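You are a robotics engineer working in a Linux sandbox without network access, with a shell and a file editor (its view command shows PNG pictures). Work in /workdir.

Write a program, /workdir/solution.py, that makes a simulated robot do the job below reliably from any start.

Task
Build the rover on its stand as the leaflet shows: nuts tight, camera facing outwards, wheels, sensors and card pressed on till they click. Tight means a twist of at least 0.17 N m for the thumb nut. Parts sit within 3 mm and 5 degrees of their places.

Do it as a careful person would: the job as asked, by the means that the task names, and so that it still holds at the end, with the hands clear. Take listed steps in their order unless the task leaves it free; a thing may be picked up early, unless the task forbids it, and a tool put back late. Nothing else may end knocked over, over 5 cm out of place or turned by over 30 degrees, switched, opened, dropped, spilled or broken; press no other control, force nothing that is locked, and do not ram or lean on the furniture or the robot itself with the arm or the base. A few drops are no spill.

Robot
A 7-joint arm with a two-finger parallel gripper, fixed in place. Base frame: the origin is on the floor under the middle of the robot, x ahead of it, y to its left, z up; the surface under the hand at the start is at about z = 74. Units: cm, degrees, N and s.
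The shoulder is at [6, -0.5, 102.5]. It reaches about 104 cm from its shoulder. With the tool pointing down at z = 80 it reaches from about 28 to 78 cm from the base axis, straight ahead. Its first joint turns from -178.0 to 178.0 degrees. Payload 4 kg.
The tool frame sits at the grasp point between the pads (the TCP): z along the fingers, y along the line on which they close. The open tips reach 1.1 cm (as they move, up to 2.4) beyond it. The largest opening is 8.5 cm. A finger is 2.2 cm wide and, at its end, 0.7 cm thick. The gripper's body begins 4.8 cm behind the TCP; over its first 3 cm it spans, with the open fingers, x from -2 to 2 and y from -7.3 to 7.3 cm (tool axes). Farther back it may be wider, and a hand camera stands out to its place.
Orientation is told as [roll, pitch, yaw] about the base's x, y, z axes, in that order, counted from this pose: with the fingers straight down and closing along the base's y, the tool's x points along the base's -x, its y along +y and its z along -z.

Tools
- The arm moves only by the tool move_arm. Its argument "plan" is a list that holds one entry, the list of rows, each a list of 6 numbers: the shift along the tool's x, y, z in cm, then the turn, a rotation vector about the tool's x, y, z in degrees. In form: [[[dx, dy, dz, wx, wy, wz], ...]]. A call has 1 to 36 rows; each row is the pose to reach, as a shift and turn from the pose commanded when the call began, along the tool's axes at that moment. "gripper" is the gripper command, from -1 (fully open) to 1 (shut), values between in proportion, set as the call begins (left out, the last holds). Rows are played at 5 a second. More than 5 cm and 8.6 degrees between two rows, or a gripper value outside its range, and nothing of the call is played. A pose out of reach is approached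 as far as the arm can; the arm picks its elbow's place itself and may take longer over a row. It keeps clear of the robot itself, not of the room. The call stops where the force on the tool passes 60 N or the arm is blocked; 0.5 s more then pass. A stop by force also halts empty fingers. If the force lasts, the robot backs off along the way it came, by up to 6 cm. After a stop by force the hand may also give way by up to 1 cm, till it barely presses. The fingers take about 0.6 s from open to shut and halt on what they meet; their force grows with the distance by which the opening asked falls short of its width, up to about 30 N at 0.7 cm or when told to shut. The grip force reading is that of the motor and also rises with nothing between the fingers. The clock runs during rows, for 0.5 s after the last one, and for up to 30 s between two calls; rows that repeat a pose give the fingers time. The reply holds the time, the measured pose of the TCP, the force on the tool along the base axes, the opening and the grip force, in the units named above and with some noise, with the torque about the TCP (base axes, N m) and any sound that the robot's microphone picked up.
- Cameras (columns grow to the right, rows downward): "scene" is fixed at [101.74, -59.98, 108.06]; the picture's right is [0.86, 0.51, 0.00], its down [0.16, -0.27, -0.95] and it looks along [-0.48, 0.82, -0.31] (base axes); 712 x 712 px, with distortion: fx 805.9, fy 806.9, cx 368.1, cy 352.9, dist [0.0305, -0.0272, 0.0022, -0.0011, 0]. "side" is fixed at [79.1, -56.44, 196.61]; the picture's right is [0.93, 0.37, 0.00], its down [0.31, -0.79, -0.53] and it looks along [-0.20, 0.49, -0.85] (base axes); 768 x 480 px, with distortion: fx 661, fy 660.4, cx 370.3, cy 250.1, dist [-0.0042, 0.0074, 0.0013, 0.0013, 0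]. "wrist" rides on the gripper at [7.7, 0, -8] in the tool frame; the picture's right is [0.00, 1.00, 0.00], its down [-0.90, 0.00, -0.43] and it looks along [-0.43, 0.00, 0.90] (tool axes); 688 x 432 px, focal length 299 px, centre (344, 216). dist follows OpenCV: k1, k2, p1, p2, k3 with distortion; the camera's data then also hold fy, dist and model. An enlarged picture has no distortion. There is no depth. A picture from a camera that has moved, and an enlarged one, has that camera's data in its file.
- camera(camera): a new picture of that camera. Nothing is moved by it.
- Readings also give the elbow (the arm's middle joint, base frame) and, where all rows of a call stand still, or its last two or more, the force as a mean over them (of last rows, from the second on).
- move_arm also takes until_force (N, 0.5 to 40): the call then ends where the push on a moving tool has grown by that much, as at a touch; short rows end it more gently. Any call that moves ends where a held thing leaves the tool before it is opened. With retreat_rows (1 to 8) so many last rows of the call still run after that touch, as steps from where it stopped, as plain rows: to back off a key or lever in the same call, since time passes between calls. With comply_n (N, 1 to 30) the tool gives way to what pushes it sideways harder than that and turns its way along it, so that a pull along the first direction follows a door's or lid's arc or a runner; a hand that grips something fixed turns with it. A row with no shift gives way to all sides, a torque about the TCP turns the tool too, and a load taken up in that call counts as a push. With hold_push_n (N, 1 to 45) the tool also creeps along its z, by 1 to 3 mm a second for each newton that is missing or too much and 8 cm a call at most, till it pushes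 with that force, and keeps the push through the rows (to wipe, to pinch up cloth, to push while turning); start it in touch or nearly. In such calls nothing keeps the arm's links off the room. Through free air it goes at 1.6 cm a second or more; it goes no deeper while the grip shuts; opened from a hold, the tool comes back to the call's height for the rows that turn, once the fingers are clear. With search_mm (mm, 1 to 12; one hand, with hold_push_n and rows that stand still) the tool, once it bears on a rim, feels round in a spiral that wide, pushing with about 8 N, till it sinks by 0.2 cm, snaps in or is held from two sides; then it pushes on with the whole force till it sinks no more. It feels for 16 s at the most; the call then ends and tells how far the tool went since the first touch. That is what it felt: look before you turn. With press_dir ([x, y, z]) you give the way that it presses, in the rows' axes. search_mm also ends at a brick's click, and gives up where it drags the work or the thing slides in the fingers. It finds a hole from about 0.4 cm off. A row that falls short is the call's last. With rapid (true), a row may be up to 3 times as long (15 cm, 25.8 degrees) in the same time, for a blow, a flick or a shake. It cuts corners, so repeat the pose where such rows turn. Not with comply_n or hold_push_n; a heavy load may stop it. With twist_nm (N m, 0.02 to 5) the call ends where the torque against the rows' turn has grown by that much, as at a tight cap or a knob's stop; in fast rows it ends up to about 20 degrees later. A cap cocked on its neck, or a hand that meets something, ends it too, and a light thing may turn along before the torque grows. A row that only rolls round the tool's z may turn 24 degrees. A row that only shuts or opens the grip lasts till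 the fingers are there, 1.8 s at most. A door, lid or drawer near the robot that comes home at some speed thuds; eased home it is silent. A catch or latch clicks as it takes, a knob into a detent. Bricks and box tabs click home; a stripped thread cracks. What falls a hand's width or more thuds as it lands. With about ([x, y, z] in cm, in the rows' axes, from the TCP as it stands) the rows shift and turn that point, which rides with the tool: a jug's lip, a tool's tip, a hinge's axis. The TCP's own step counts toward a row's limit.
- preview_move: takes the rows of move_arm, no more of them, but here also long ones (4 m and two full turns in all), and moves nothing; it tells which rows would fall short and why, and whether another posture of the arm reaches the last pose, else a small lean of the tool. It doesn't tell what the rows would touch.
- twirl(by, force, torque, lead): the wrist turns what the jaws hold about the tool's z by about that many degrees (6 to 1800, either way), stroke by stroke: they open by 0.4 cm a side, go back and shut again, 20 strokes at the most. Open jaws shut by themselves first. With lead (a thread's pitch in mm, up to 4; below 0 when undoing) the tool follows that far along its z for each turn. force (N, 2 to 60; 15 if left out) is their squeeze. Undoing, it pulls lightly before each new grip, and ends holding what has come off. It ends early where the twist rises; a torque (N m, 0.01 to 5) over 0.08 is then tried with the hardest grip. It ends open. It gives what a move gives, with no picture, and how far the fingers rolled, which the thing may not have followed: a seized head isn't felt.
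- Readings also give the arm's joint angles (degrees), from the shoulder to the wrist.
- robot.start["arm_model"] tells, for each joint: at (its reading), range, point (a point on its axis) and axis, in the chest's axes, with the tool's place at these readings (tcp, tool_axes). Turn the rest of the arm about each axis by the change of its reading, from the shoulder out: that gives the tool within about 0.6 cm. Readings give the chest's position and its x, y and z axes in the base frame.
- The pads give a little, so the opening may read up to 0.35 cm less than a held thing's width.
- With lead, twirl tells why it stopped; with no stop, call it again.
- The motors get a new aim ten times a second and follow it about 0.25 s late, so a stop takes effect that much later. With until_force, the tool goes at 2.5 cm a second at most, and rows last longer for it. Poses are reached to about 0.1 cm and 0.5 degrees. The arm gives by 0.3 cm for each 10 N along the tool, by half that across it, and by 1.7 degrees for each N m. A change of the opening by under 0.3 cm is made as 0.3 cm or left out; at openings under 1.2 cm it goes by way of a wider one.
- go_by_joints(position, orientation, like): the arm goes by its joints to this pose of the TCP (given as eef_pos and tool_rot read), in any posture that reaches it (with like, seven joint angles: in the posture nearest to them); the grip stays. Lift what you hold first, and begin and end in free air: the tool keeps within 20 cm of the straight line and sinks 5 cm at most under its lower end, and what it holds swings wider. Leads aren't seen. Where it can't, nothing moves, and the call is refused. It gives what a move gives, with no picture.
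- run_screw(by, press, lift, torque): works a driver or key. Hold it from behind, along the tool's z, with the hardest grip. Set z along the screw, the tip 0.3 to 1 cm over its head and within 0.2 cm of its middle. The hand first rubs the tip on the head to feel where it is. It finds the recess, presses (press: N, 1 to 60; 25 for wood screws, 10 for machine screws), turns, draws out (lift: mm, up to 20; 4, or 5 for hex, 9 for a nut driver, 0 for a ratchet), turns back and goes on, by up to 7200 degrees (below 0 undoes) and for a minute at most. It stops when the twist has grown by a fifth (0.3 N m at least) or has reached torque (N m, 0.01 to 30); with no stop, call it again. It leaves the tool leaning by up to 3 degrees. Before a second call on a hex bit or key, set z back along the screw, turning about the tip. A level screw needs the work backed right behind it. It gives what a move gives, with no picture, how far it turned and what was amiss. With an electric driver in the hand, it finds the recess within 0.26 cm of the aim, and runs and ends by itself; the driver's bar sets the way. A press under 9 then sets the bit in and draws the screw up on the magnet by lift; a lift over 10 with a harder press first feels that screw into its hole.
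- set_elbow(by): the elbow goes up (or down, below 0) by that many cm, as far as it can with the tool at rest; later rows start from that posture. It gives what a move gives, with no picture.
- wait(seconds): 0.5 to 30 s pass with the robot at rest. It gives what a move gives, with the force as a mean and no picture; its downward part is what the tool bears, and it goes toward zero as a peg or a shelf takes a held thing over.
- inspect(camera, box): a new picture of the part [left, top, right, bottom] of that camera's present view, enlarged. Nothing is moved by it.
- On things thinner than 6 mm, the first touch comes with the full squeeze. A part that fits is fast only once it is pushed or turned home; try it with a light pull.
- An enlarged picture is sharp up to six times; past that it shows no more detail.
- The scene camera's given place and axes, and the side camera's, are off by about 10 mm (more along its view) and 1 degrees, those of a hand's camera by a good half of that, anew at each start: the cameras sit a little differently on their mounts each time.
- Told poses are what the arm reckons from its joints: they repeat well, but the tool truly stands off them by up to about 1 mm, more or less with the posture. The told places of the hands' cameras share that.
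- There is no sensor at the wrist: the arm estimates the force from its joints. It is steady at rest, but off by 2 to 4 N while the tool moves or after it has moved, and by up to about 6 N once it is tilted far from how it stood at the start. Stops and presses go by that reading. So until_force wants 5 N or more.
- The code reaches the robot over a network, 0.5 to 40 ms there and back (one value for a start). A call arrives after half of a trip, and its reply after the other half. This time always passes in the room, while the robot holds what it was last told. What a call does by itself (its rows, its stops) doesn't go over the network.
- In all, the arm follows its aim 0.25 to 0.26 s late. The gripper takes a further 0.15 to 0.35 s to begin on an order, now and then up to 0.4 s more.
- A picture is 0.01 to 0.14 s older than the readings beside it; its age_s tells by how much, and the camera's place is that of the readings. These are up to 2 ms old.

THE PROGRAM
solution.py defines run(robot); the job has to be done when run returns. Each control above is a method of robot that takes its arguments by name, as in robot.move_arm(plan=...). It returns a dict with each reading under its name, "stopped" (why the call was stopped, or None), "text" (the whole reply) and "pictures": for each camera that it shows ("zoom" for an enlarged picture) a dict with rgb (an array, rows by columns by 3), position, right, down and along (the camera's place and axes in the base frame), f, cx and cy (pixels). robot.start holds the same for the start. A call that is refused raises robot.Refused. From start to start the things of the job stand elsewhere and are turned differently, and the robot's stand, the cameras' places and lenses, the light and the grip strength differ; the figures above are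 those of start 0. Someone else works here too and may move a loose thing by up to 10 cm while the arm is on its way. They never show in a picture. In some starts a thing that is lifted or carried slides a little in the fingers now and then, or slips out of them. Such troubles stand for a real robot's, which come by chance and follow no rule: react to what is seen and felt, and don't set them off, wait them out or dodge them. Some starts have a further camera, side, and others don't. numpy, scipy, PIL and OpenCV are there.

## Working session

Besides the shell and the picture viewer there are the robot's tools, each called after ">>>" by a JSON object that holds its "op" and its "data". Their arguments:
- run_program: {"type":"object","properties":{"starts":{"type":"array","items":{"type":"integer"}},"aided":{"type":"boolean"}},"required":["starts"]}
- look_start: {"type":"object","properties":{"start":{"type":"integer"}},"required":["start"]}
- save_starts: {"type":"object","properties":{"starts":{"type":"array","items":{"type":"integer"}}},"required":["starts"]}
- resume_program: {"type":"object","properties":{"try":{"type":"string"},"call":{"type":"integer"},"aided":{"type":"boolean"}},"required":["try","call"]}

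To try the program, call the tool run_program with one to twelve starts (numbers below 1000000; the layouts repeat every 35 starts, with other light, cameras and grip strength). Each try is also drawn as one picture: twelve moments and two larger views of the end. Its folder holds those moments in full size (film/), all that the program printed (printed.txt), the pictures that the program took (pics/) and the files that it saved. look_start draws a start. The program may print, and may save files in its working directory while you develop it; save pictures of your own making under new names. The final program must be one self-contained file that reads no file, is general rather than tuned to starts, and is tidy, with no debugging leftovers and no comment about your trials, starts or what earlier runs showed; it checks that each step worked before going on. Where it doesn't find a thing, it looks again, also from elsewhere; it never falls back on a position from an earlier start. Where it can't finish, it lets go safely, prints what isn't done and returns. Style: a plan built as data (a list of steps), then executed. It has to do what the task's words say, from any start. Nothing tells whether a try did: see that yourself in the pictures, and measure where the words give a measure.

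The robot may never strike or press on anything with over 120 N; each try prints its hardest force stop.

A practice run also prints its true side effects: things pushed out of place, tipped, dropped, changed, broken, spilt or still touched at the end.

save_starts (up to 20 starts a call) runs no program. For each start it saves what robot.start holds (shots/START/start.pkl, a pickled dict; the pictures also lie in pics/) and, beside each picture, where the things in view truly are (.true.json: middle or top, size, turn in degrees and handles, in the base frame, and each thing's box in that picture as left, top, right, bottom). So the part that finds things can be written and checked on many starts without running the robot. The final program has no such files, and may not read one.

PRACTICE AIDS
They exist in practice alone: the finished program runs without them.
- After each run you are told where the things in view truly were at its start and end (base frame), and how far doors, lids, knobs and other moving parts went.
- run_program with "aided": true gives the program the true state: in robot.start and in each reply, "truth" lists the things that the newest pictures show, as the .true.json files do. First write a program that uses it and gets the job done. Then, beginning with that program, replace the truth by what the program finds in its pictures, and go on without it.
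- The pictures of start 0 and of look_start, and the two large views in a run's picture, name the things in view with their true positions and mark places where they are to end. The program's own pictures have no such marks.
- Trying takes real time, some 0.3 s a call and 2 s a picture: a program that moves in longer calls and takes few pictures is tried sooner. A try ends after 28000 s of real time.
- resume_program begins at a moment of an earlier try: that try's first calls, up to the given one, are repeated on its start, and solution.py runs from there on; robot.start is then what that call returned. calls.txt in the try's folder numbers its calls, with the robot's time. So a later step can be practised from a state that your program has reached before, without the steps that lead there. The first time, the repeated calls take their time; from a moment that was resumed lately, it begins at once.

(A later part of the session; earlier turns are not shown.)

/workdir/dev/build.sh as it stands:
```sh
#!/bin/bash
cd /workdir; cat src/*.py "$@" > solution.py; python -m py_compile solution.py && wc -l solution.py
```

```bash
cd /workdir && cat src/60_hand.py src/70_steps.py
```

```text
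# ---------------------------------------------------------------- taking things up and putting them down

def around(cloud, thing):
    """The points that a hand at the thing might meet."""
    offsets = cloud - thing.middle
    return cloud[np.linalg.norm(offsets[:, :2], axis=1) < thing.shape.radius + 9 + 3 * offsets[:, 2]]


class Handler(Bench):
    """Chooses grips, takes things up, and puts them down for another grip."""

    def __init__(self, arm):
        super().__init__(arm)
        self.grip, self.width = None, 0.0  # the latest grip, and the opening that was read in it
        self.attempt = arm.pose  # the tool's pose for the latest gripping or placing
        self.mishaps = []  # those of them that have failed

    @property
    def rover(self):
        return Thing(ROVER, self.all(STAND)[0].pose)

    # ---- choosing a grip

    def strain(self, tool, grip, cloud, steepest=STEEPEST):
        """How awkward it is to grip or let go with the tool there; infinite if it can't be done."""
        lean = angle_between(tool[:3, 2], -Z)
        if lean > steepest or lowest(hand_shape(grip.width), tool) < self.level + 0.06:
            return np.inf
        hand, out = hand_shape(round(grip.width + 0.8, 1)), grip.way_out(tool)
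        slack, room = min(self.arm.slack(tool), self.arm.slack(shift(z=5) @ tool)), 1
        for back, up in ((0, 0), (1.2, 0), (3, 0), (3, 2), (3, 4.5)):
            room = gap(hand, shift(*out * back + up * Z) @ tool, cloud, room) if slack > 0 else 0
            if room < 0.05:
                return np.inf
        headroom = gap(WRIST, tool, cloud, 4) - 0.5
        if headroom <= 0:
            return np.inf
        failures = sum(np.less(apart(tool, mishap), (1.5, 20)).all() for mishap in self.mishaps)
        return ((lean / 30) ** 2 + 0.3 * (self.arm.polar(tool)[3] / 180) ** 2 + max(0, 3 - slack) / 2
                + 0.4 / room + 2 / headroom + 10 * failures)

    def strains(self, kind, poses, cloud, steepest=STEEPEST):
        """The strain for each pose (rows) and each of the kind's grips (columns)."""
        near = around(cloud, Thing(kind, poses[0]))
        return np.array([[self.strain(pose @ grip.tool, grip, near, steepest) for grip in kind.grips]
                         for pose in poses])

    def least_strain(self, thing):
        return self.strains(thing.kind, thing.kind.alike(thing.pose), self.cloud(thing)).min()

    def makeshift(self, thing, limit):
        """The best grip from any side, if its strain is under the limit."""
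        kind, cloud, best = thing.kind, around(self.cloud(thing), thing), None
        for shallowness, grip in zip(np.linspace(0, 6, len(kind.makeshifts)), kind.makeshifts):
            for symmetry in kind.symmetries if shallowness + 1 < limit else ():
                strain = shallowness + self.strain(thing.pose @ symmetry @ grip.tool, grip, cloud)
                if strain < limit:
                    best, limit = Grip(symmetry @ grip.tool, grip.width, head_on=True), strain
        return best

    def free_spot(self, thing):
        """A place on the table within easy reach, out of the rover's way and far from everything but the thing."""
        ahead, size = heading(self.table.middle - self.arm.shoulder), thing.shape.radius
        spots = np.array([self.arm.from_polar(radius, ahead + aside, self.level)[:3, 3]
                          for radius in range(40, 69, 2) for aside in range(-66, 67, 2)])
        cloud = thinned(self.cloud(thing), 3000)[:, :2]
        room = np.minimum([np.linalg.norm(cloud - spot[:2], axis=1).min() for spot in spots],
                          -self.table.distance(spots * (1, 1, 0)) - 2) - size
        from_rover = self.rover.distance(spots + 4 * Z) - size
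        way = np.linalg.norm(spots - thing.middle, axis=1)
        return spots[np.argmax(room.clip(max=7) + 5 * room.clip(max=2) + from_rover.clip(max=10.5) - 0.03 * way)]

    def resting_poses(self, thing):
        spot = self.free_spot(thing)
        return [shift(*spot) @ yaw @ thing.kind.resting(up) for up in thing.kind.ups for yaw in spins(8)]

    def route(self, thing, at_goal):
        """The grip to take, and the pose to put the thing down in if no one grip takes it to its goal.

        at_goal holds the strain of each grip there. The thing is given that of its like poses which the grip is for.
        """
        kind, cloud = thing.kind, self.cloud(thing)
        here = self.strains(kind, kind.alike(thing.pose), cloud)
        onward, stops = at_goal[None], [None]
        if (here + at_goal).min() > 12:
            stops += self.resting_poses(thing)
            taking, leaving = (np.array([self.strains(kind, kind.alike(shift(z=drop) @ stop), cloud).min(0)
                                         for stop in stops[1:]]) for drop in (0, 0.5))
            for _ in range(3):
                further = (taking[:, None] + onward).min((1, 2))
                onward = np.vstack([at_goal, np.minimum(taking, leaving + 8) + further[:, None] + 8])
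        total = here[:, None] + onward
        if np.isinf(total.min()):
            raise Trouble(f"no grip takes the {kind.name} to its goal")
        like, stop, grip = np.unravel_index(total.argmin(), total.shape)
        thing.pose = kind.alike(thing.pose)[like]
        return kind.grips[grip], stops[stop]

    # ---- gripping and letting go

    def move(self, goal, pace, **options):
        if not self.arm.line(goal, pace, **options):
            raise Trouble(f"the arm did not arrive: {self.arm.reply['stopped']}")

    def approach(self, tool, offset):
        """Travels to just off a pose of the tool."""
        self.attempt = tool
        self.travel(shift(*offset) @ tool)

    def clearance(self, thing, grip, tool):
        """How far the tool has to go out of the grip till the fingers are clear of the thing."""
        out = grip.way_out(tool)
        return (thing.cloud @ out).max() - lowest(hand_shape(grip.width), tool, out)

    def grasp(self, thing, grip, views):
        """Goes to the thing, looks at it once more and closes the fingers on it."""
        arm, tool, expected = self.arm, thing.pose @ grip.tool, thing.pose
        out, clearance = grip.way_out(tool), self.clearance(thing, grip, tool)
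        arm.grip(grip.width + 0.8)
        self.approach(tool, out * (clearance + 1.4))
        view = self.look(thing.cloud, 1.2, [thing])
        self.measure(thing, views + [view])
        if (likeness([view], thing) < np.interp(in_sight(view, thing), (0.25, 0.55), (0, 0.2))
                or np.greater(apart(thing.pose, expected), (1, 20)).any()):
            raise Trouble(f"the {thing.kind.name} is not where it was")
        tool = thing.pose @ grip.tool
        outside = shift(*out * (clearance + 0.7)) @ tool
        arm.line(outside, 1)
        if any(arm.line(tool, 0.35, until_force=6) for _ in range(2)):  # one stop may be the reading's noise
            arm.trim(tool, 0.1)
            self.in_hand = inverse(arm.pose) @ thing.pose
            self.in_hand[1, 3] = inverse(grip.tool)[1, 3]
            arm.grip(max(0, grip.width - 1.1))
            if -0.5 < arm.opening - grip.width < 0.25:
                self.held, self.grip, self.width = thing, grip, arm.opening
                return
            arm.grip(grip.width + 0.8)
        arm.line(outside, 0.7)
        raise Trouble(f"the fingers did not get hold of the {thing.kind.name}")

    def pick(self, thing, grip, views):
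        """Grips the thing and lifts it; from under something else it is drawn out sideways."""
        self.grasp(thing, grip, views)
        cloud, tool = around(self.cloud(), thing), self.arm.aim
        lifts = [1.8 * Z] + [lift for length in (2, 3.5, 5, 7) for lift in (
            -length * tool[:3, 2], *(length * spin[:3, 0] + 0.3 * Z for spin in spins(12)))]

        def room(lift):
            way = [lift * share for share in (0.3, 0.6, 1)] + [lift + up * Z for up in range(1, 11)]
            return min(gap(shape, shift(*offset) @ pose, cloud, 0.5) for offset in way
                       for shape, pose in ((thing.shape, thing.pose), (hand_shape(grip.width), tool)))

        enough = min(0.3, gap(thing.shape, thing.pose, cloud), gap(hand_shape(grip.width), tool, cloud)) - 0.1
        lift = next((lift for lift in lifts if room(lift) > enough), None)
        self.move(shift(*max(lifts, key=room) if lift is None else lift) @ tool, 0.6)

    def is_holding(self):
        return self.held is not None and self.arm.opening > self.width - 0.45

    def check_hold(self):
        if not self.is_holding():
            raise Trouble(f"the {self.held.kind.name} slipped out")

    def check_grasp(self):
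        """Measures how the held thing sits in the fingers; tells whether it could be made out."""
        self.check_hold()
        thing = Thing(self.held.kind, self.in_hand)
        view = copy.copy(self.look(carry(self.arm.pose, thing.cloud), 0.8))
        view.tool, view.screens = np.eye(4), [(view.screens[0][0], np.eye(4))]
        pose, score = refitted([view], thing, GRIPPED, SLIDING)
        for x, z, tilt in itertools.product((0, -0.6, 0.6), (0, 0.6), (0, -20, 20)) if score < 0.35 else ():
            guess = nudged(turn(Y * tilt) @ self.in_hand, (x, 0, z, 0, 0, 0))
            other, other_score = refitted([view], Thing(thing.kind, guess), SLIDING, None)
            if other_score > score + 0.08:
                pose, score = other, other_score
        if score > 0.25:
            self.in_hand = pose
        return score > 0.25

    def let_go(self):
        self.held.pose, self.held = self.arm.pose @ self.in_hand, None
        self.arm.grip(self.width + 0.9)

    def lift_off(self, thing):
        """Takes the open fingers clear of the thing."""
        tool = self.arm.aim
        self.move(shift(*self.grip.way_out(tool) * (self.clearance(thing, self.grip, tool) + 2)) @ tool, 0.7)

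    def put_down(self, poses):
        """Sets the held thing down in the handiest of the resting poses, the early ones for choice."""
        thing, cloud, back = self.held, self.cloud(), inverse(self.in_hand)
        choices = [(min(self.strain(shift(z=drop) @ like @ back, self.grip, cloud) + 15 * drop for drop in (0.5, 2))
                    + 0.1 * rank, (like @ back)[2, 2], like)
                   for rank, pose in enumerate(poses) for like in thing.kind.alike(pose)]
        pose = min(choices, key=lambda choice: choice[:2])[2]
        self.approach(pose @ back, Z * (2 + max(0, self.level - lowest(hand_shape(self.grip.width), pose @ back))))
        doubt = 0.05 if self.check_grasp() else 1
        tool = pose @ inverse(self.in_hand)
        tool = shift(z=max(0, self.level + 0.15 - lowest(hand_shape(self.grip.width), tool))) @ tool
        self.move(shift(z=0.4 + doubt) @ tool, 0.5)
        self.arm.push(shift(z=-doubt) @ tool, 0.15, 5)
        self.let_go()
        self.lift_off(thing)
        thing.pose = pose

    def empty_hand(self):
        """Sets down what the hand still holds; a thing that has left it is forgotten."""
        if self.is_holding():
            self.put_down(self.resting_poses(self.held))
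        elif self.held:
            self.things.remove(self.held)
            self.let_go()
            self.arm.line(shift(z=8) @ self.arm.aim, 1)

    # ---- taking things

    def examine(self, thing):
        """Close pictures of the thing, which is measured by them; none if it or a neighbour has gone."""
        self.travel(self.viewpoint(thing.middle, 8 + thing.shape.radius))
        self.arm.grip(FULL_OPENING)
        missing = self.missing()
        self.review()
        if thing in self.things and set(self.missing()) <= set(missing):
            views = [self.look(thing.cloud, 1.2, [thing])]
            if self.measure(thing, views) > 0.38 and thing.kind.is_resting(shift(z=-self.level) @ thing.pose):
                return views
            views += self.study(thing.middle, thing.shape.radius + 2, [thing])
            if self.measure(thing, views) < 0.45:
                guesses = [thing] + find_tumbled(views, thing.kind, self.level, self.others(thing))
                thing.pose = max(guesses, key=lambda guess: likeness(views, guess)).pose
            if likeness(views, thing) > 0.24:
                return views
            self.things.remove(thing)
            self.phantoms.append(thing)
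        self.seek(thing.middle)
        return []

    def take(self, thing, at_goal):
        """Takes the thing up, or does what has to come first; tells whether it is held in a grip for its goal."""
        views = self.examine(thing)
        if not views:
            return False
        strain = self.least_strain(thing)
        makeshift = self.makeshift(thing, strain - 6) if strain > 10 else None
        if makeshift:
            self.pick(thing, makeshift, views)
            self.put_down(self.resting_poses(thing))
        elif np.isinf(strain):
            self.set_aside(self.hindrance(thing))
        else:
            grip, stop = self.route(thing, at_goal)
            self.pick(thing, grip, views)
            if stop is not None:
                self.put_down([stop])
        return self.held is thing

    def hindrance(self, thing):
        """The nearest loose part that can be taken away from beside the thing."""
        for other in sorted(self.others(thing), key=lambda other: other.distance(thing.cloud).min())[:3]:
            if other.kind.grips and not other.fitted and other.distance(thing.cloud).min() < 4:
                if np.isfinite(self.least_strain(other)):
                    return other
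        raise Trouble(f"the {thing.kind.name} can't be gripped where it lies")

    def set_aside(self, thing):
        """Takes the thing to a free place."""
        stops = self.resting_poses(thing)[:8]
        if self.take(thing, self.strains(thing.kind, stops, self.cloud(thing)).min(0)):
            self.put_down(stops)

# ---------------------------------------------------------------- fitting the parts

NUT_STROKE = 90  # a wider one would take the fingers against the camera's socket
NUT_TORQUES = 0.33, 0.25  # N m: over the 0.17 asked for, as the reading is rough; the second if the pads slip
NUT_PITCH = 1  # mm
PUSHES = 12, 20, 28, 38  # N
GIVE = 0.075  # cm by which the arm may yield for each newton
ASIDES = np.vstack([(0, 0), circle(0.1)[[0, 12, 4, 16, 8, 20]], circle(0.21)[::3]])


@dataclass
class Step:
    title: str
    action: str  # the method of Fitter that takes the part home
    kind: Kind
    base: Kind  # the part in whose frame the seats are told
    seats: list  # poses that are all right
    stroke: float  # how far before its seat the part enters
    way: tuple = (0, 0, -1)  # the direction in which it goes home, in the base's frame
    steepest: float = STEEPEST

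    def has_entered(self, thing, seat, way):
        offset = thing.middle - carry(seat, thing.shape.middle)
        return (-0.3 < -offset @ way < self.stroke and norm(offset - way * (way @ offset)) < 0.35
                and apart(nearest(self.kind.alike(thing.pose), seat), seat)[1] < 12)


class Fitter(Handler):
    """Carries out the steps of the plan."""

    def seats(self, step):
        return [self.all(step.base)[0].pose @ seat for seat in step.seats]

    def in_the_way(self, thing):
        """Whether the loose part lies where the rover would hinder the hand from taking it."""
        rover = self.rover
        distance = rover.distance(thing.cloud * (1, 1, 0) + (self.level + 4) * Z).min()
        if thing.fitted or thing.kind is CHASSIS or not thing.kind.grips or distance > 10:
            return False
        now, then = (self.strains(thing.kind, thing.kind.alike(thing.pose), cloud).min()
                     for cloud in (rover.cloud[:0], rover.cloud))
        return distance < 1 or then > now + 1.5

    def make_room(self):
        tried = []
        for _ in range(20):
            things = [thing for thing in self.things if tried.count(thing) < 2 and self.in_the_way(thing)]
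            if not things:
                return
            tried.append(min(things, key=self.least_strain))
            self.set_aside(tried[-1])

    def loose(self, kind):
        return [thing for thing in self.all(kind) if not thing.fitted]

    def fetch(self, step):
        """Takes up a loose part for the step, the nearest to the stand first, in a grip that suits its seat."""
        stand = self.all(STAND)[0]
        for _ in range(8):
            if not self.loose(step.kind):
                raise Trouble(f"no {step.kind.name} was found")
            thing = min(self.loose(step.kind),
                        key=lambda thing: stand.distance(thing.middle[None] * (1, 1, 0) + self.level * Z)[0])
            if self.take(thing, self.strains(step.kind, self.seats(step), self.cloud(thing), step.steepest).min(0)):
                return
        raise Trouble(f"the {step.kind.name} could not be taken up")

    def regrasp(self, step, way):
        """Takes hold of a part that has been left on its way into the seat, if there is one; gives that seat."""
        for thing, seat in itertools.product(self.loose(step.kind), self.seats(step)):
            if step.has_entered(thing, seat, way) and self.examine(thing) and step.has_entered(thing, seat, way):
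                likes = step.kind.alike(thing.pose)
                strains = self.strains(step.kind, likes, self.cloud(thing), step.steepest)
                like, grip = np.unravel_index(strains.argmin(), strains.shape)
                if np.isfinite(strains.min()):
                    thing.pose = likes[like]
                    self.grasp(thing, step.kind.grips[grip], [])
                    return nearest(step.kind.alike(seat), thing.pose)
        return None

    def line_up(self, step, way):
        """Brings the held part to just before a seat; gives that seat as it is seen from there."""
        base, cloud = self.all(step.base)[0], self.cloud()
        strains = [self.strain(seat @ inverse(self.in_hand), self.grip, cloud) for seat in self.seats(step)]
        if np.isinf(min(strains)):
            raise Trouble(f"the {step.kind.name} sits badly in the fingers")
        seat, grasp = step.seats[int(np.argmin(strains))], self.in_hand
        self.approach(base.pose @ seat @ inverse(self.in_hand), -way * (step.stroke + 1.4))
        if not self.check_grasp():
            raise Trouble(f"the {step.kind.name} can't be made out in the fingers")
        if np.greater(apart(inverse(grasp), inverse(self.in_hand)), (0.3, 3)).any():
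            return self.line_up(step, way)
        seen, score = refitted([self.look(base.cloud, 0.5, [base])], base, SEATED, None)
        if score < 0.2 or apart(seen, base.pose)[0] > 0.35:
            seen = base.pose
        before = shift(*-way * (step.stroke + 0.25)) @ seen @ seat @ inverse(self.in_hand)
        self.move(before, 0.3, until_force=10)
        self.arm.trim(before, 0.06, way)
        return seen @ seat

    def shortfall(self, home, way):
        return (home[:3, 3] - self.arm.pose[:3, 3]) @ way

    def enter(self, home, way, depth):
        """Moves the part on till it touches. While that is over depth before home, it tries a little to each side."""
        arm, centred = self.arm, home @ self.in_hand
        for index, aside in enumerate(ASIDES):
            aside = carry(turn(swing(Z, way)), (*aside, 0))
            goal = nudged(centred, np.r_[aside, way * (0, 0.8, -0.8)[index % 3]]) @ inverse(self.in_hand)
            if index:
                short = self.shortfall(home, way)
                arm.follow([shift(*-way * 0.4) @ arm.aim]
                           + [shift(*-way * (short + back)) @ goal for back in (0.55, 0.55, 0.4, 0.25)])
            arm.push(shift(*way * 0.1) @ goal, 0.15, 6)
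            self.check_hold()
            if self.shortfall(home, way) < depth:
                return True
        return False

    def lay(self, step, home, way):
        return self.enter(home, way, 0.25)

    def press(self, step, home, way):
        """Pushes harder and harder till the part clicks."""
        arm, clicks = self.arm, self.arm.clicks
        if not self.enter(home, way, step.stroke - 0.3):
            return False
        for force in PUSHES:
            if arm.clicks == clicks:
                depth = self.shortfall(home, way) + 0.1 + GIVE * force
                arm.push(shift(*way * depth) @ arm.aim, max(0.12, depth / 19), force)
                self.check_hold()
        return arm.clicks > clicks or self.shortfall(home, way) < 0.15

    def screw(self, step, home, way):
        """Starts the nut on its thread, spins it down in quick strokes and tightens it."""
        arm, seat, half = self.arm, home @ self.in_hand, NUT_STROKE // 2
        if not self.enter(home, way, step.stroke - 0.05):
            return False
        height = self.shortfall(home, way)
        yaw = step_between(seat, nearest(self.seats(step), seat))[5]
        angles = [*np.linspace(0, yaw + half, int(abs(yaw + half) / 7) + 2), *(yaw + np.arange(half, -half, -7))]
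        arm.follow([shift(z=height - 0.08) @ seat @ turn(Z * angle) @ inverse(self.in_hand) for angle in angles],
                   twist_nm=0.4)
        self.let_go()
        start = nearest([seat @ turn(Z * (yaw + half)) @ grip.tool for grip in NUT.grips if grip.tool[2, 2] < -0.999],
                        turn(Z * (yaw + half)) @ home)
        self.move(start, 1)
        rolls = np.linspace(-NUT_STROKE, NUT_STROKE, 9).clip(0)
        strokes = int(np.clip(height, 0, 0.53) * 3600 / (NUT_PITCH * NUT_STROKE))
        for sense, opening in [(1, self.width - 0.8), (-1, self.width + 0.8)] * strokes:
            if not arm.follow([arm.aim @ turn(Z * sense * roll) for roll in rolls], opening, twist_nm=0.4):
                break
        arm.grip(self.width + 0.9)
        for torque in NUT_TORQUES:
            for _ in range(14):
                self.move(start, 1)
                if arm.call("twirl", by=NUT_STROKE, force=20, torque=torque, lead=NUT_PITCH)["stopped"]:
                    break
            if "rose to the torque" in str(arm.reply["stopped"]):
                return True
        raise Trouble("the nut does not get tight")

    def verify(self, thing, seat):
        """Looks whether the part sits in its seat; in doubt, from other sides too."""
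        thing.pose, views = seat, []
        self.move(shift(z=0.6 * thing.shape.radius) @ self.arm.aim, 2, settle=1)
        for twist in (None, 60, -60):
            if twist is not None:
                self.travel(self.viewpoint(thing.middle, 6 + thing.shape.radius, twist, 15))
            views.append(self.look(thing.cloud, 1, [thing]))
            seen = Thing(thing.kind, seat)
            thing.fitted = (self.measure(seen, views) > 0.2 and norm(seen.middle - thing.middle) < 0.3
                            and apart(seen.pose, seat)[1] < 5)
            if thing.fitted:
                break
        thing.pose = seen.pose
        return thing.fitted

    def do(self, step):
        way = self.all(step.base)[0].pose[:3, :3] @ step.way
        seat = self.regrasp(step, way)
        if seat is None:
            self.fetch(step)
            seat = self.line_up(step, way)
        thing, clicks = self.held, self.arm.clicks
        for tries_left in (2, 1, 0):
            home = seat @ inverse(self.in_hand)
            if getattr(self, step.action)(step, home, way):
                break
            self.move(shift(*-way * (step.stroke + 1.4 - self.shortfall(home, way))) @ self.arm.aim, 0.4)
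            if not tries_left:
                raise Trouble(f"the {step.kind.name} does not go home")
            seat = self.line_up(step, way)
        if self.held:
            self.let_go()
        self.lift_off(thing)
        if not self.verify(thing, seat):
            if step.action != "press" or self.arm.clicks == clicks:
                raise Trouble(f"the {step.kind.name} does not sit in its place")
            print(f"{step.title}: it has clicked, but can't be made out there")
            thing.pose, thing.fitted = seat, True

    def recover(self):
        """Empties the hand and looks for what has gone missing."""
        spot = self.arm.pose[:3, 3] * (1, 1, 0) + self.level * Z
        self.empty_hand()
        if any(thing.fitted for thing in self.things):
            self.seek(spot)

    def persist(self, title, work, *arguments):
        """Tries the work a few times in different ways, and more often if a part slips; tells whether it was done."""
        failures = 0
        while failures < 8:
            try:
                if failures or self.held:
                    self.recover()
                work(*arguments)
                return True
            except Trouble as trouble:
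                print(f"{title}: {trouble}")
                if self.held and not self.is_holding():
                    failures += 0.4
                else:
                    failures += 1
                    self.mishaps.append(self.attempt)
        return False

    def withdraw(self):
        """Takes the empty hand up and away, and looks whether the rover still sits on its stand."""
        self.travel(self.viewpoint(self.all(STAND)[0].middle + 8 * Z, 16))
        self.arm.grip(FULL_OPENING)
        view = self.look()
        for thing in self.things:
            if thing.fitted and self.is_gone(thing, view):
                print(f"The {thing.kind.name} may have left its place.")


CORNERS = list(itertools.product(BOTH, BOTH))
PLAN = [
    Step("chassis on the stand's pins", "lay", CHASSIS, STAND, CHASSIS.alike(shift(z=2.98)), 0.65),
    Step("battery in its bay", "lay", BATTERY, CHASSIS, BATTERY.alike(shift(z=0.4) @ turn(Z * 90)), 1.2),
    *(Step("motor in its pocket", "lay", MOTOR, CHASSIS,
           [shift(end * POST_X, side * 4.04, 0.4) @ turn(Z * side * 90)], 1.3) for end, side in CORNERS),
    *(Step("clamp over its post", "lay", CLAMP, CHASSIS,
           CLAMP.alike(shift(end * POST_X, 0, 2.2) @ turn(Z * 90)), 3.8) for end in BOTH),
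    *(Step("spacer over its post", "lay", SPACER, CHASSIS,
           SPACER.alike(shift(end * POST_X, 0, 3.4)), 3.0) for end in BOTH),
    Step("deck over the posts", "lay", DECK, CHASSIS, [shift(z=5.2) @ spin for spin in spins(2)], 1.2),
    *(Step("thumb nut tight on its post", "screw", NUT, DECK,
           [shift(end * POST_X, 0, 0.4) @ spin for spin in spins(2)], 0.8, steepest=5) for end in BOTH),
    Step("camera in its socket, facing outwards", "press", CAMERA, DECK, [shift(CAMERA_X, 0, 0.45)], 1.15),
    Step("card in its slot", "press", CARD, DECK,
         CARD.alike(shift(0, SLOT_Y, 2.5) @ turn(Z * 90) @ turn(Y * 90) @ shift(z=-0.54)), 0.9),
    Step("lidar in its socket", "press", LIDAR, DECK, LIDAR.alike(shift(z=0.44)), 1.15),
    *(Step("wheel on its shaft", "press", WHEEL, CHASSIS,
           WHEEL.alike(shift(end * POST_X, side * 5.5, 1.5) @ turn(X * side * -90)), 1.1, (0, -side, 0))
      for end, side in CORNERS),
]


def run(robot):
    fitter, to_do = Fitter(Arm(robot)), list(PLAN)
    if fitter.persist("finding the parts", fitter.survey):
        fitter.persist("making room round the stand", fitter.make_room)
        while to_do and fitter.persist(to_do[0].title, fitter.do, to_do[0]):
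            to_do.pop(0)
        fitter.persist("taking the hand away", fitter.withdraw)
    print("Not done: " + "; ".join(step.title for step in to_do) if to_do else "The rover is built.")
```

```bash
cd /workdir && (OMP_NUM_THREADS=1 timeout 400 python dev/mock.py 029_start147 3 0.01 2>&1 | tail -30); grep -n "open(\|pickle\|imwrite\|\.save\|truth" solution.py
```

```text
put_ False 1.6; put_ False 0.2; put_ False 0.9; put_ False 0.3; make True 0.5; put_ False 0.2; put_ False 0.1; left ['clamp']
end 732.3000000000214 448 30.156091219
```

```bash
cd /workdir && cat src/50_bench.py
```

```text
# ---------------------------------------------------------------- the bench

class Bench:
    """Knows what stands where, and moves the hand about without touching it."""

    def __init__(self, arm):
        self.arm, self.level, self.table = arm, 74.0, None
        self.things = []
        self.phantoms = []  # things that a closer look did not bear out
        self.vanished = []  # things that were missed in passing
        self.held, self.in_hand = None, None  # the thing in the fingers, and its pose in the tool's frame

    def all(self, kind):
        return [thing for thing in self.things if thing.kind is kind]

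    def missing(self):
        return [kind for kind in KINDS if kind.grips and len(self.all(kind)) < kind.count]

    def others(self, *left_out):
        return [thing for thing in self.things if thing is not self.held and thing not in left_out]

    def cloud(self, *left_out):
        return np.vstack([np.zeros((0, 3))] + [thing.cloud for thing in self.others(*left_out)])

    def on_table(self, points):
        """Which points are over the table, and neither at the leaflet's foot nor behind it."""
        inside = self.table.distance(points * (1, 1, 0)) < -0.5
        for leaflet in self.all(LEAFLET):
            back, aside, _ = carry(inverse(leaflet.pose), points).T
            inside &= (back < -0.7) | (abs(aside) > 21.8)
        return inside

    # ---- moving about

    def is_free(self, tool, cloud, margin):
        bodies = [(hand_shape(round(self.arm.opening, 1)), tool)]
        bodies += [(self.held.shape, tool @ self.in_hand)] if self.held else []
        return all(min(lowest(*body) - self.level, gap(*body, cloud, margin + 1)) > margin for body in bodies)

    def way_to(self, goal):
        """Free poses from over the tool to over the goal, no higher than is needed."""
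        arm, cloud = self.arm, self.cloud()
        heights = sorted(itertools.product((0, 1.5, 3, 5, 7, 10, 13, 17, 22, 30), repeat=2), key=sum)
        for margin, (rise, sink) in itertools.product((1.2, 0.5), heights):
            way = [shift(z=rise) @ arm.aim]
            way += arm.arc(way[0], shift(z=sink) @ goal, 2.2 if self.held else 4)
            halves = [nudged(a, step_between(a, b) / 2) for a, b in zip(way, way[1:])]
            least = min(-0.7, arm.slack(arm.aim) - 0.3)
            if all(arm.slack(pose) > least and self.is_free(pose, cloud, margin) for pose in way[::-1] + halves):
                return way
        raise Trouble("there is no free way")

    def go(self, goal):
        """Goes up, across and down to the goal; tells whether the joints allowed it."""
        arm, way = self.arm, self.way_to(goal)
        arrived = ((apart(arm.aim, way[0])[0] < 0.1 or arm.line(way[0])) and arm.follow(way[1:] + way[-1:])
                   and (apart(way[-1], goal)[0] < 0.1 or arm.line(goal, 1.5, settle=1)))
        if arm.reply["stopped"]:
            raise Trouble(f"the arm did not arrive: {arm.reply['stopped']}")
        return arrived

    def straighten(self):
        """Goes up into free air and brings the joints back into their usual posture."""
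        arm = self.arm
        _, bearing, _, twist, *_ = arm.polar(arm.aim)
        for _ in range(10):
            if self.go(arm.from_polar(46, bearing, self.level + 34, twist, 0, -20)):
                break
        if arm.pose[2, 3] > self.level + 25:
            arm.unwind(bearing, self.level + 44)

    def travel(self, goal):
        if self.arm.is_contorted and not self.held or not self.go(goal):
            self.straighten()
            if not self.go(goal):
                raise Trouble("the arm falls short")

    def viewpoint(self, spot, distance, twist=0, slant=0):
        """A pose from which the hand camera has a clear sight of the spot, or at least points at it."""
        arm, cloud, blind = self.arm, self.cloud(), []
        screens = [thing for thing in self.others() if thing.distance(spot[None])[0] > 0.5]
        choices = itertools.product((0, 3, 6, 10, 15), (0, -15, 15, -30, -45, -55), (0, 90, -90, 180))
        for more, lean, turned in sorted(choices, key=lambda choice: np.abs(choice) @ (1 / 3, 1 / 15, 1 / 50)):
            tool = arm.from_polar(0, heading(spot - arm.shoulder), 0, twist + turned, 0, lean) @ turn(-Y * slant)
            tool[:3, 3] = spot - tool[:3, :3] @ (5.8 - 0.24 * (distance + more), 0, distance + more)
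            if angle_between(tool[:3, 2], -Z) < STEEPEST and arm.slack(tool) > 1 and self.is_free(tool, cloud, 2):
                if not any(thing.hides(spot[None], (tool @ arm.mount)[:3, 3])[0] for thing in screens):
                    return tool
                blind.append(tool)
        if not blind:
            raise Trouble("there is no place to look from")
        return blind[0]

    def look(self, points=None, margin=1.0, at=()):
        """A picture for measuring the things in at; all others may stand in their way."""
        view = self.arm.look(points, margin)
        if self.held:
            self.held.pose = view.tool @ self.in_hand
        view.screens += [(thing.shape, thing.pose) for thing in self.things
                         if at and thing not in at and shown(view, thing)]
        return view

    def study(self, spot, radius, at=()):
        """Close pictures of a spot from three sides."""
        views = []
        for twist, slant in ((-90, 22), (0, 5), (90, 22)):
            self.travel(self.viewpoint(spot, 7 + radius, twist, slant))
            views.append(self.look(spot[None], radius, at))
        return views

    def grounded(self, thing, views, unusual):
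        """The thing's refitted pose, kept from sinking into the table, and its score."""
        pose, score = refitted(views, thing, unusual=unusual)
        sunk = self.level - lowest(thing.shape, pose)
        return refitted(views, Thing(thing.kind, shift(z=sunk) @ pose), unusual=None) if sunk > 0.08 else (pose, score)

    def measure(self, thing, views, unusual=FREE):
        """Brings the thing's pose up to date, also which way round it is; tells how much the pictures look like it."""
        pose, best = self.grounded(thing, views, unusual)
        for start, reversal in itertools.product((thing.pose, pose), thing.kind.reversals if unusual else ()):
            other, score = self.grounded(Thing(thing.kind, start @ reversal), views, unusual)
            if score > best + 0.04:
                pose, best = other, score
        thing.pose = pose
        return best

    def is_gone(self, thing, view):
        """Whether the thing ought to show in the present view, yet neither that nor an enlargement shows it."""
        return (in_sight(view, thing, self.others(thing)) > 0.75 and self.measure(thing, [view], None) < 0.2
                and self.measure(thing, [self.look(thing.cloud, 2, [thing])], None) < 0.2)

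    # ---- finding things

    def find_table(self):
        """Looks from high up, first towards what the hand sees of the table and then towards the table's middle."""
        arm, views = self.arm, []
        patch = table_in([arm.look()], self.level)
        bearing = heading((patch.middle if patch else arm.pose[:3, 3]) - arm.shoulder)
        for _ in range(6):
            arm.unwind(bearing, self.level + 44)
            arm.grip(FULL_OPENING)
            arm.cast = None
            views.append(arm.look())
            self.table, arm.cast = table_in(views, self.level), views[-1].cast
            bearing, before = heading(self.table.middle - arm.shoulder) if self.table else bearing + 50, bearing
            if abs(bearing - before) < 6 + 2 * len(views):
                return views
        raise Trouble("the table was not found")

    def add_from(self, views, kinds, any_way_up=False, least=0.25):
        for kind in kinds:
            missing = kind.count - len(self.all(kind))
            if missing:
                ups = kind.ups if any_way_up or kind in (LIDAR, CAMERA) else kind.ups[:1]
                known = self.others() + [phantom for phantom in self.phantoms if phantom.kind is kind]
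                self.things += search(views, kind, missing, self.level, known, self.on_table, ups, least)

    def add_tumbled(self, views):
        for kind in self.missing():
            self.things += find_tumbled(views, kind, self.level, self.others())

    def review(self):
        """Brings the loose things in view up to date, and looks there for those that are gone.

        A thing that has been found again where it was missed is merely hard to see.
        """
        view = self.look()
        for thing in [thing for thing in self.others() if not thing.fitted and thing.kind is not LEAFLET]:
            if not any(other.kind is thing.kind and norm(other.middle - thing.middle) < 1 for other in self.vanished):
                if self.is_gone(thing, view):
                    self.things.remove(thing)
                    self.vanished.append(thing)
        self.add_from([view], KINDS, True, 0.32)

    def seek(self, spot):
        """Looks for missing parts round the spot, then on the rover, and then all over the table."""
        for place, twist in ((spot, 0), (self.all(STAND)[0].middle, 170)):
            if self.missing():
                self.travel(self.viewpoint(place, 20, twist))
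                self.arm.grip(FULL_OPENING)
                self.review()
            if self.missing():
                views = self.study(place + 2 * Z, 11)
                self.add_from(views, self.missing(), True, 0.32)
                self.add_tumbled(views)
        for offset in (0, 12):
            if self.missing():
                views = self.fan(offset)
                self.add_from(views, KINDS, True)
                self.add_tumbled(views)
                self.phantoms = []

    def calibrate(self):
        """Finds the camera's true mount, and the stand's exact pose, from views all round the stand."""
        arm, stand, matches = self.arm, self.all(STAND)[0], []
        top = carry(stand.pose, (0, 0, 3))
        for twist, lean in ((0, 0), (-90, 0), (-90, 40), (-170, 0), (90, 0), (90, -40)):
            tool = arm.from_polar(0, heading(top - arm.shoulder), 0, twist, lean)
            tool[:3, 3] = top - tool[:3, :3] @ (1.5, 0, 13 if lean else 9)
            self.travel(tool)
            view = self.look(stand.cloud, 1.5)
            poses = [fit([view], stand.shape, guess.pose, FREE, (1, 0.6, 0.4, 0.2, 0.1)) for z in range(-2, 3)
                     for guess in matches_near(view, STAND, Z, stand.middle, self.level + z, most=1)]
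            scores = [edge_score(view, stand.shape, pose) for pose in poses]
            if scores and max(scores) > 0.45:
                matches.append(EdgeMatch(view, stand.shape, poses[int(np.argmax(scores))], 0.08))
        if len(matches) < 5:
            raise Trouble("the stand could not be measured")
        values = adjust(matches, lambda at: [inverse(match.view.tool @ nudged(TOLD_MOUNT, at[:6]))
                                             @ nudged(stand.pose, at[6:]) for match in matches],
                        np.zeros(12), (1, 1, 1, 1, 1, 1, 3, 3, 1, 0.05, 0.05, 9), np.geomspace(3, 0.04, 12))
        arm.mount, stand.pose = nudged(TOLD_MOUNT, values[:6]), nudged(stand.pose, values[6:])
        self.level, stand.fitted = stand.pose[2, 3], True

    def fan(self, offset=0):
        """Pictures of all the table that is within reach."""
        arm, views = self.arm, []
        ahead = heading(self.table.middle - arm.shoulder) + offset
        for radius, aside, lean in ((57, -15, -33), (57, -46, -33), (42, -40, -8), (42, 0, -8), (42, 40, -8),
                                    (57, 46, -33), (57, 15, -33)):
            self.travel(arm.from_polar(radius, ahead + aside, self.level + 35, 0, 0, lean))
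            views.append(self.look(carry(arm.pose, [(14, 0, 30), (-18, 0, 30)]), 0))
        return views

    def survey(self):
        """Finds the table, the leaflet, the stand and the parts."""
        overviews = self.find_table()
        self.things = find_leaflet(overviews[-1], self.level, self.on_table)
        self.add_from(overviews[-1:], [STAND])
        if not self.all(STAND):
            self.add_from(self.fan(), [STAND])
        if not self.all(STAND):
            raise Trouble("the stand was not found")
        self.calibrate()
        for view in overviews:
            view.mount = self.arm.mount
        self.table, self.things = table_in(overviews, self.level), self.all(STAND)
        self.things += find_leaflet(overviews[-1], self.level, self.on_table)
        for offset, least in ((0, 0.3), (12, 0.3), (-12, 0.22)):
            self.add_from(self.fan(offset), KINDS, offset != 0, least)
            if not self.missing():
                return
```

```bash
cd /workdir && bash dev/build.sh && rm -rf /tmp/src_031 && cp -r src /tmp/src_031 && cp solution.py /tmp/solution_031.py && tail -12 solution.py
```

```text
1963 solution.py
      for end, side in CORNERS),
]


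def run(robot):
    fitter, to_do = Fitter(Arm(robot)), list(PLAN)
    if fitter.persist("finding the parts", fitter.survey):
        fitter.persist("making room round the stand", fitter.make_room)
        while to_do and fitter.persist(to_do[0].title, fitter.do, to_do[0]):
            to_do.pop(0)
        fitter.persist("taking the hand away", fitter.withdraw)
    print("Not done: " + "; ".join(step.title for step in to_do) if to_do else "The rover is built.")
```

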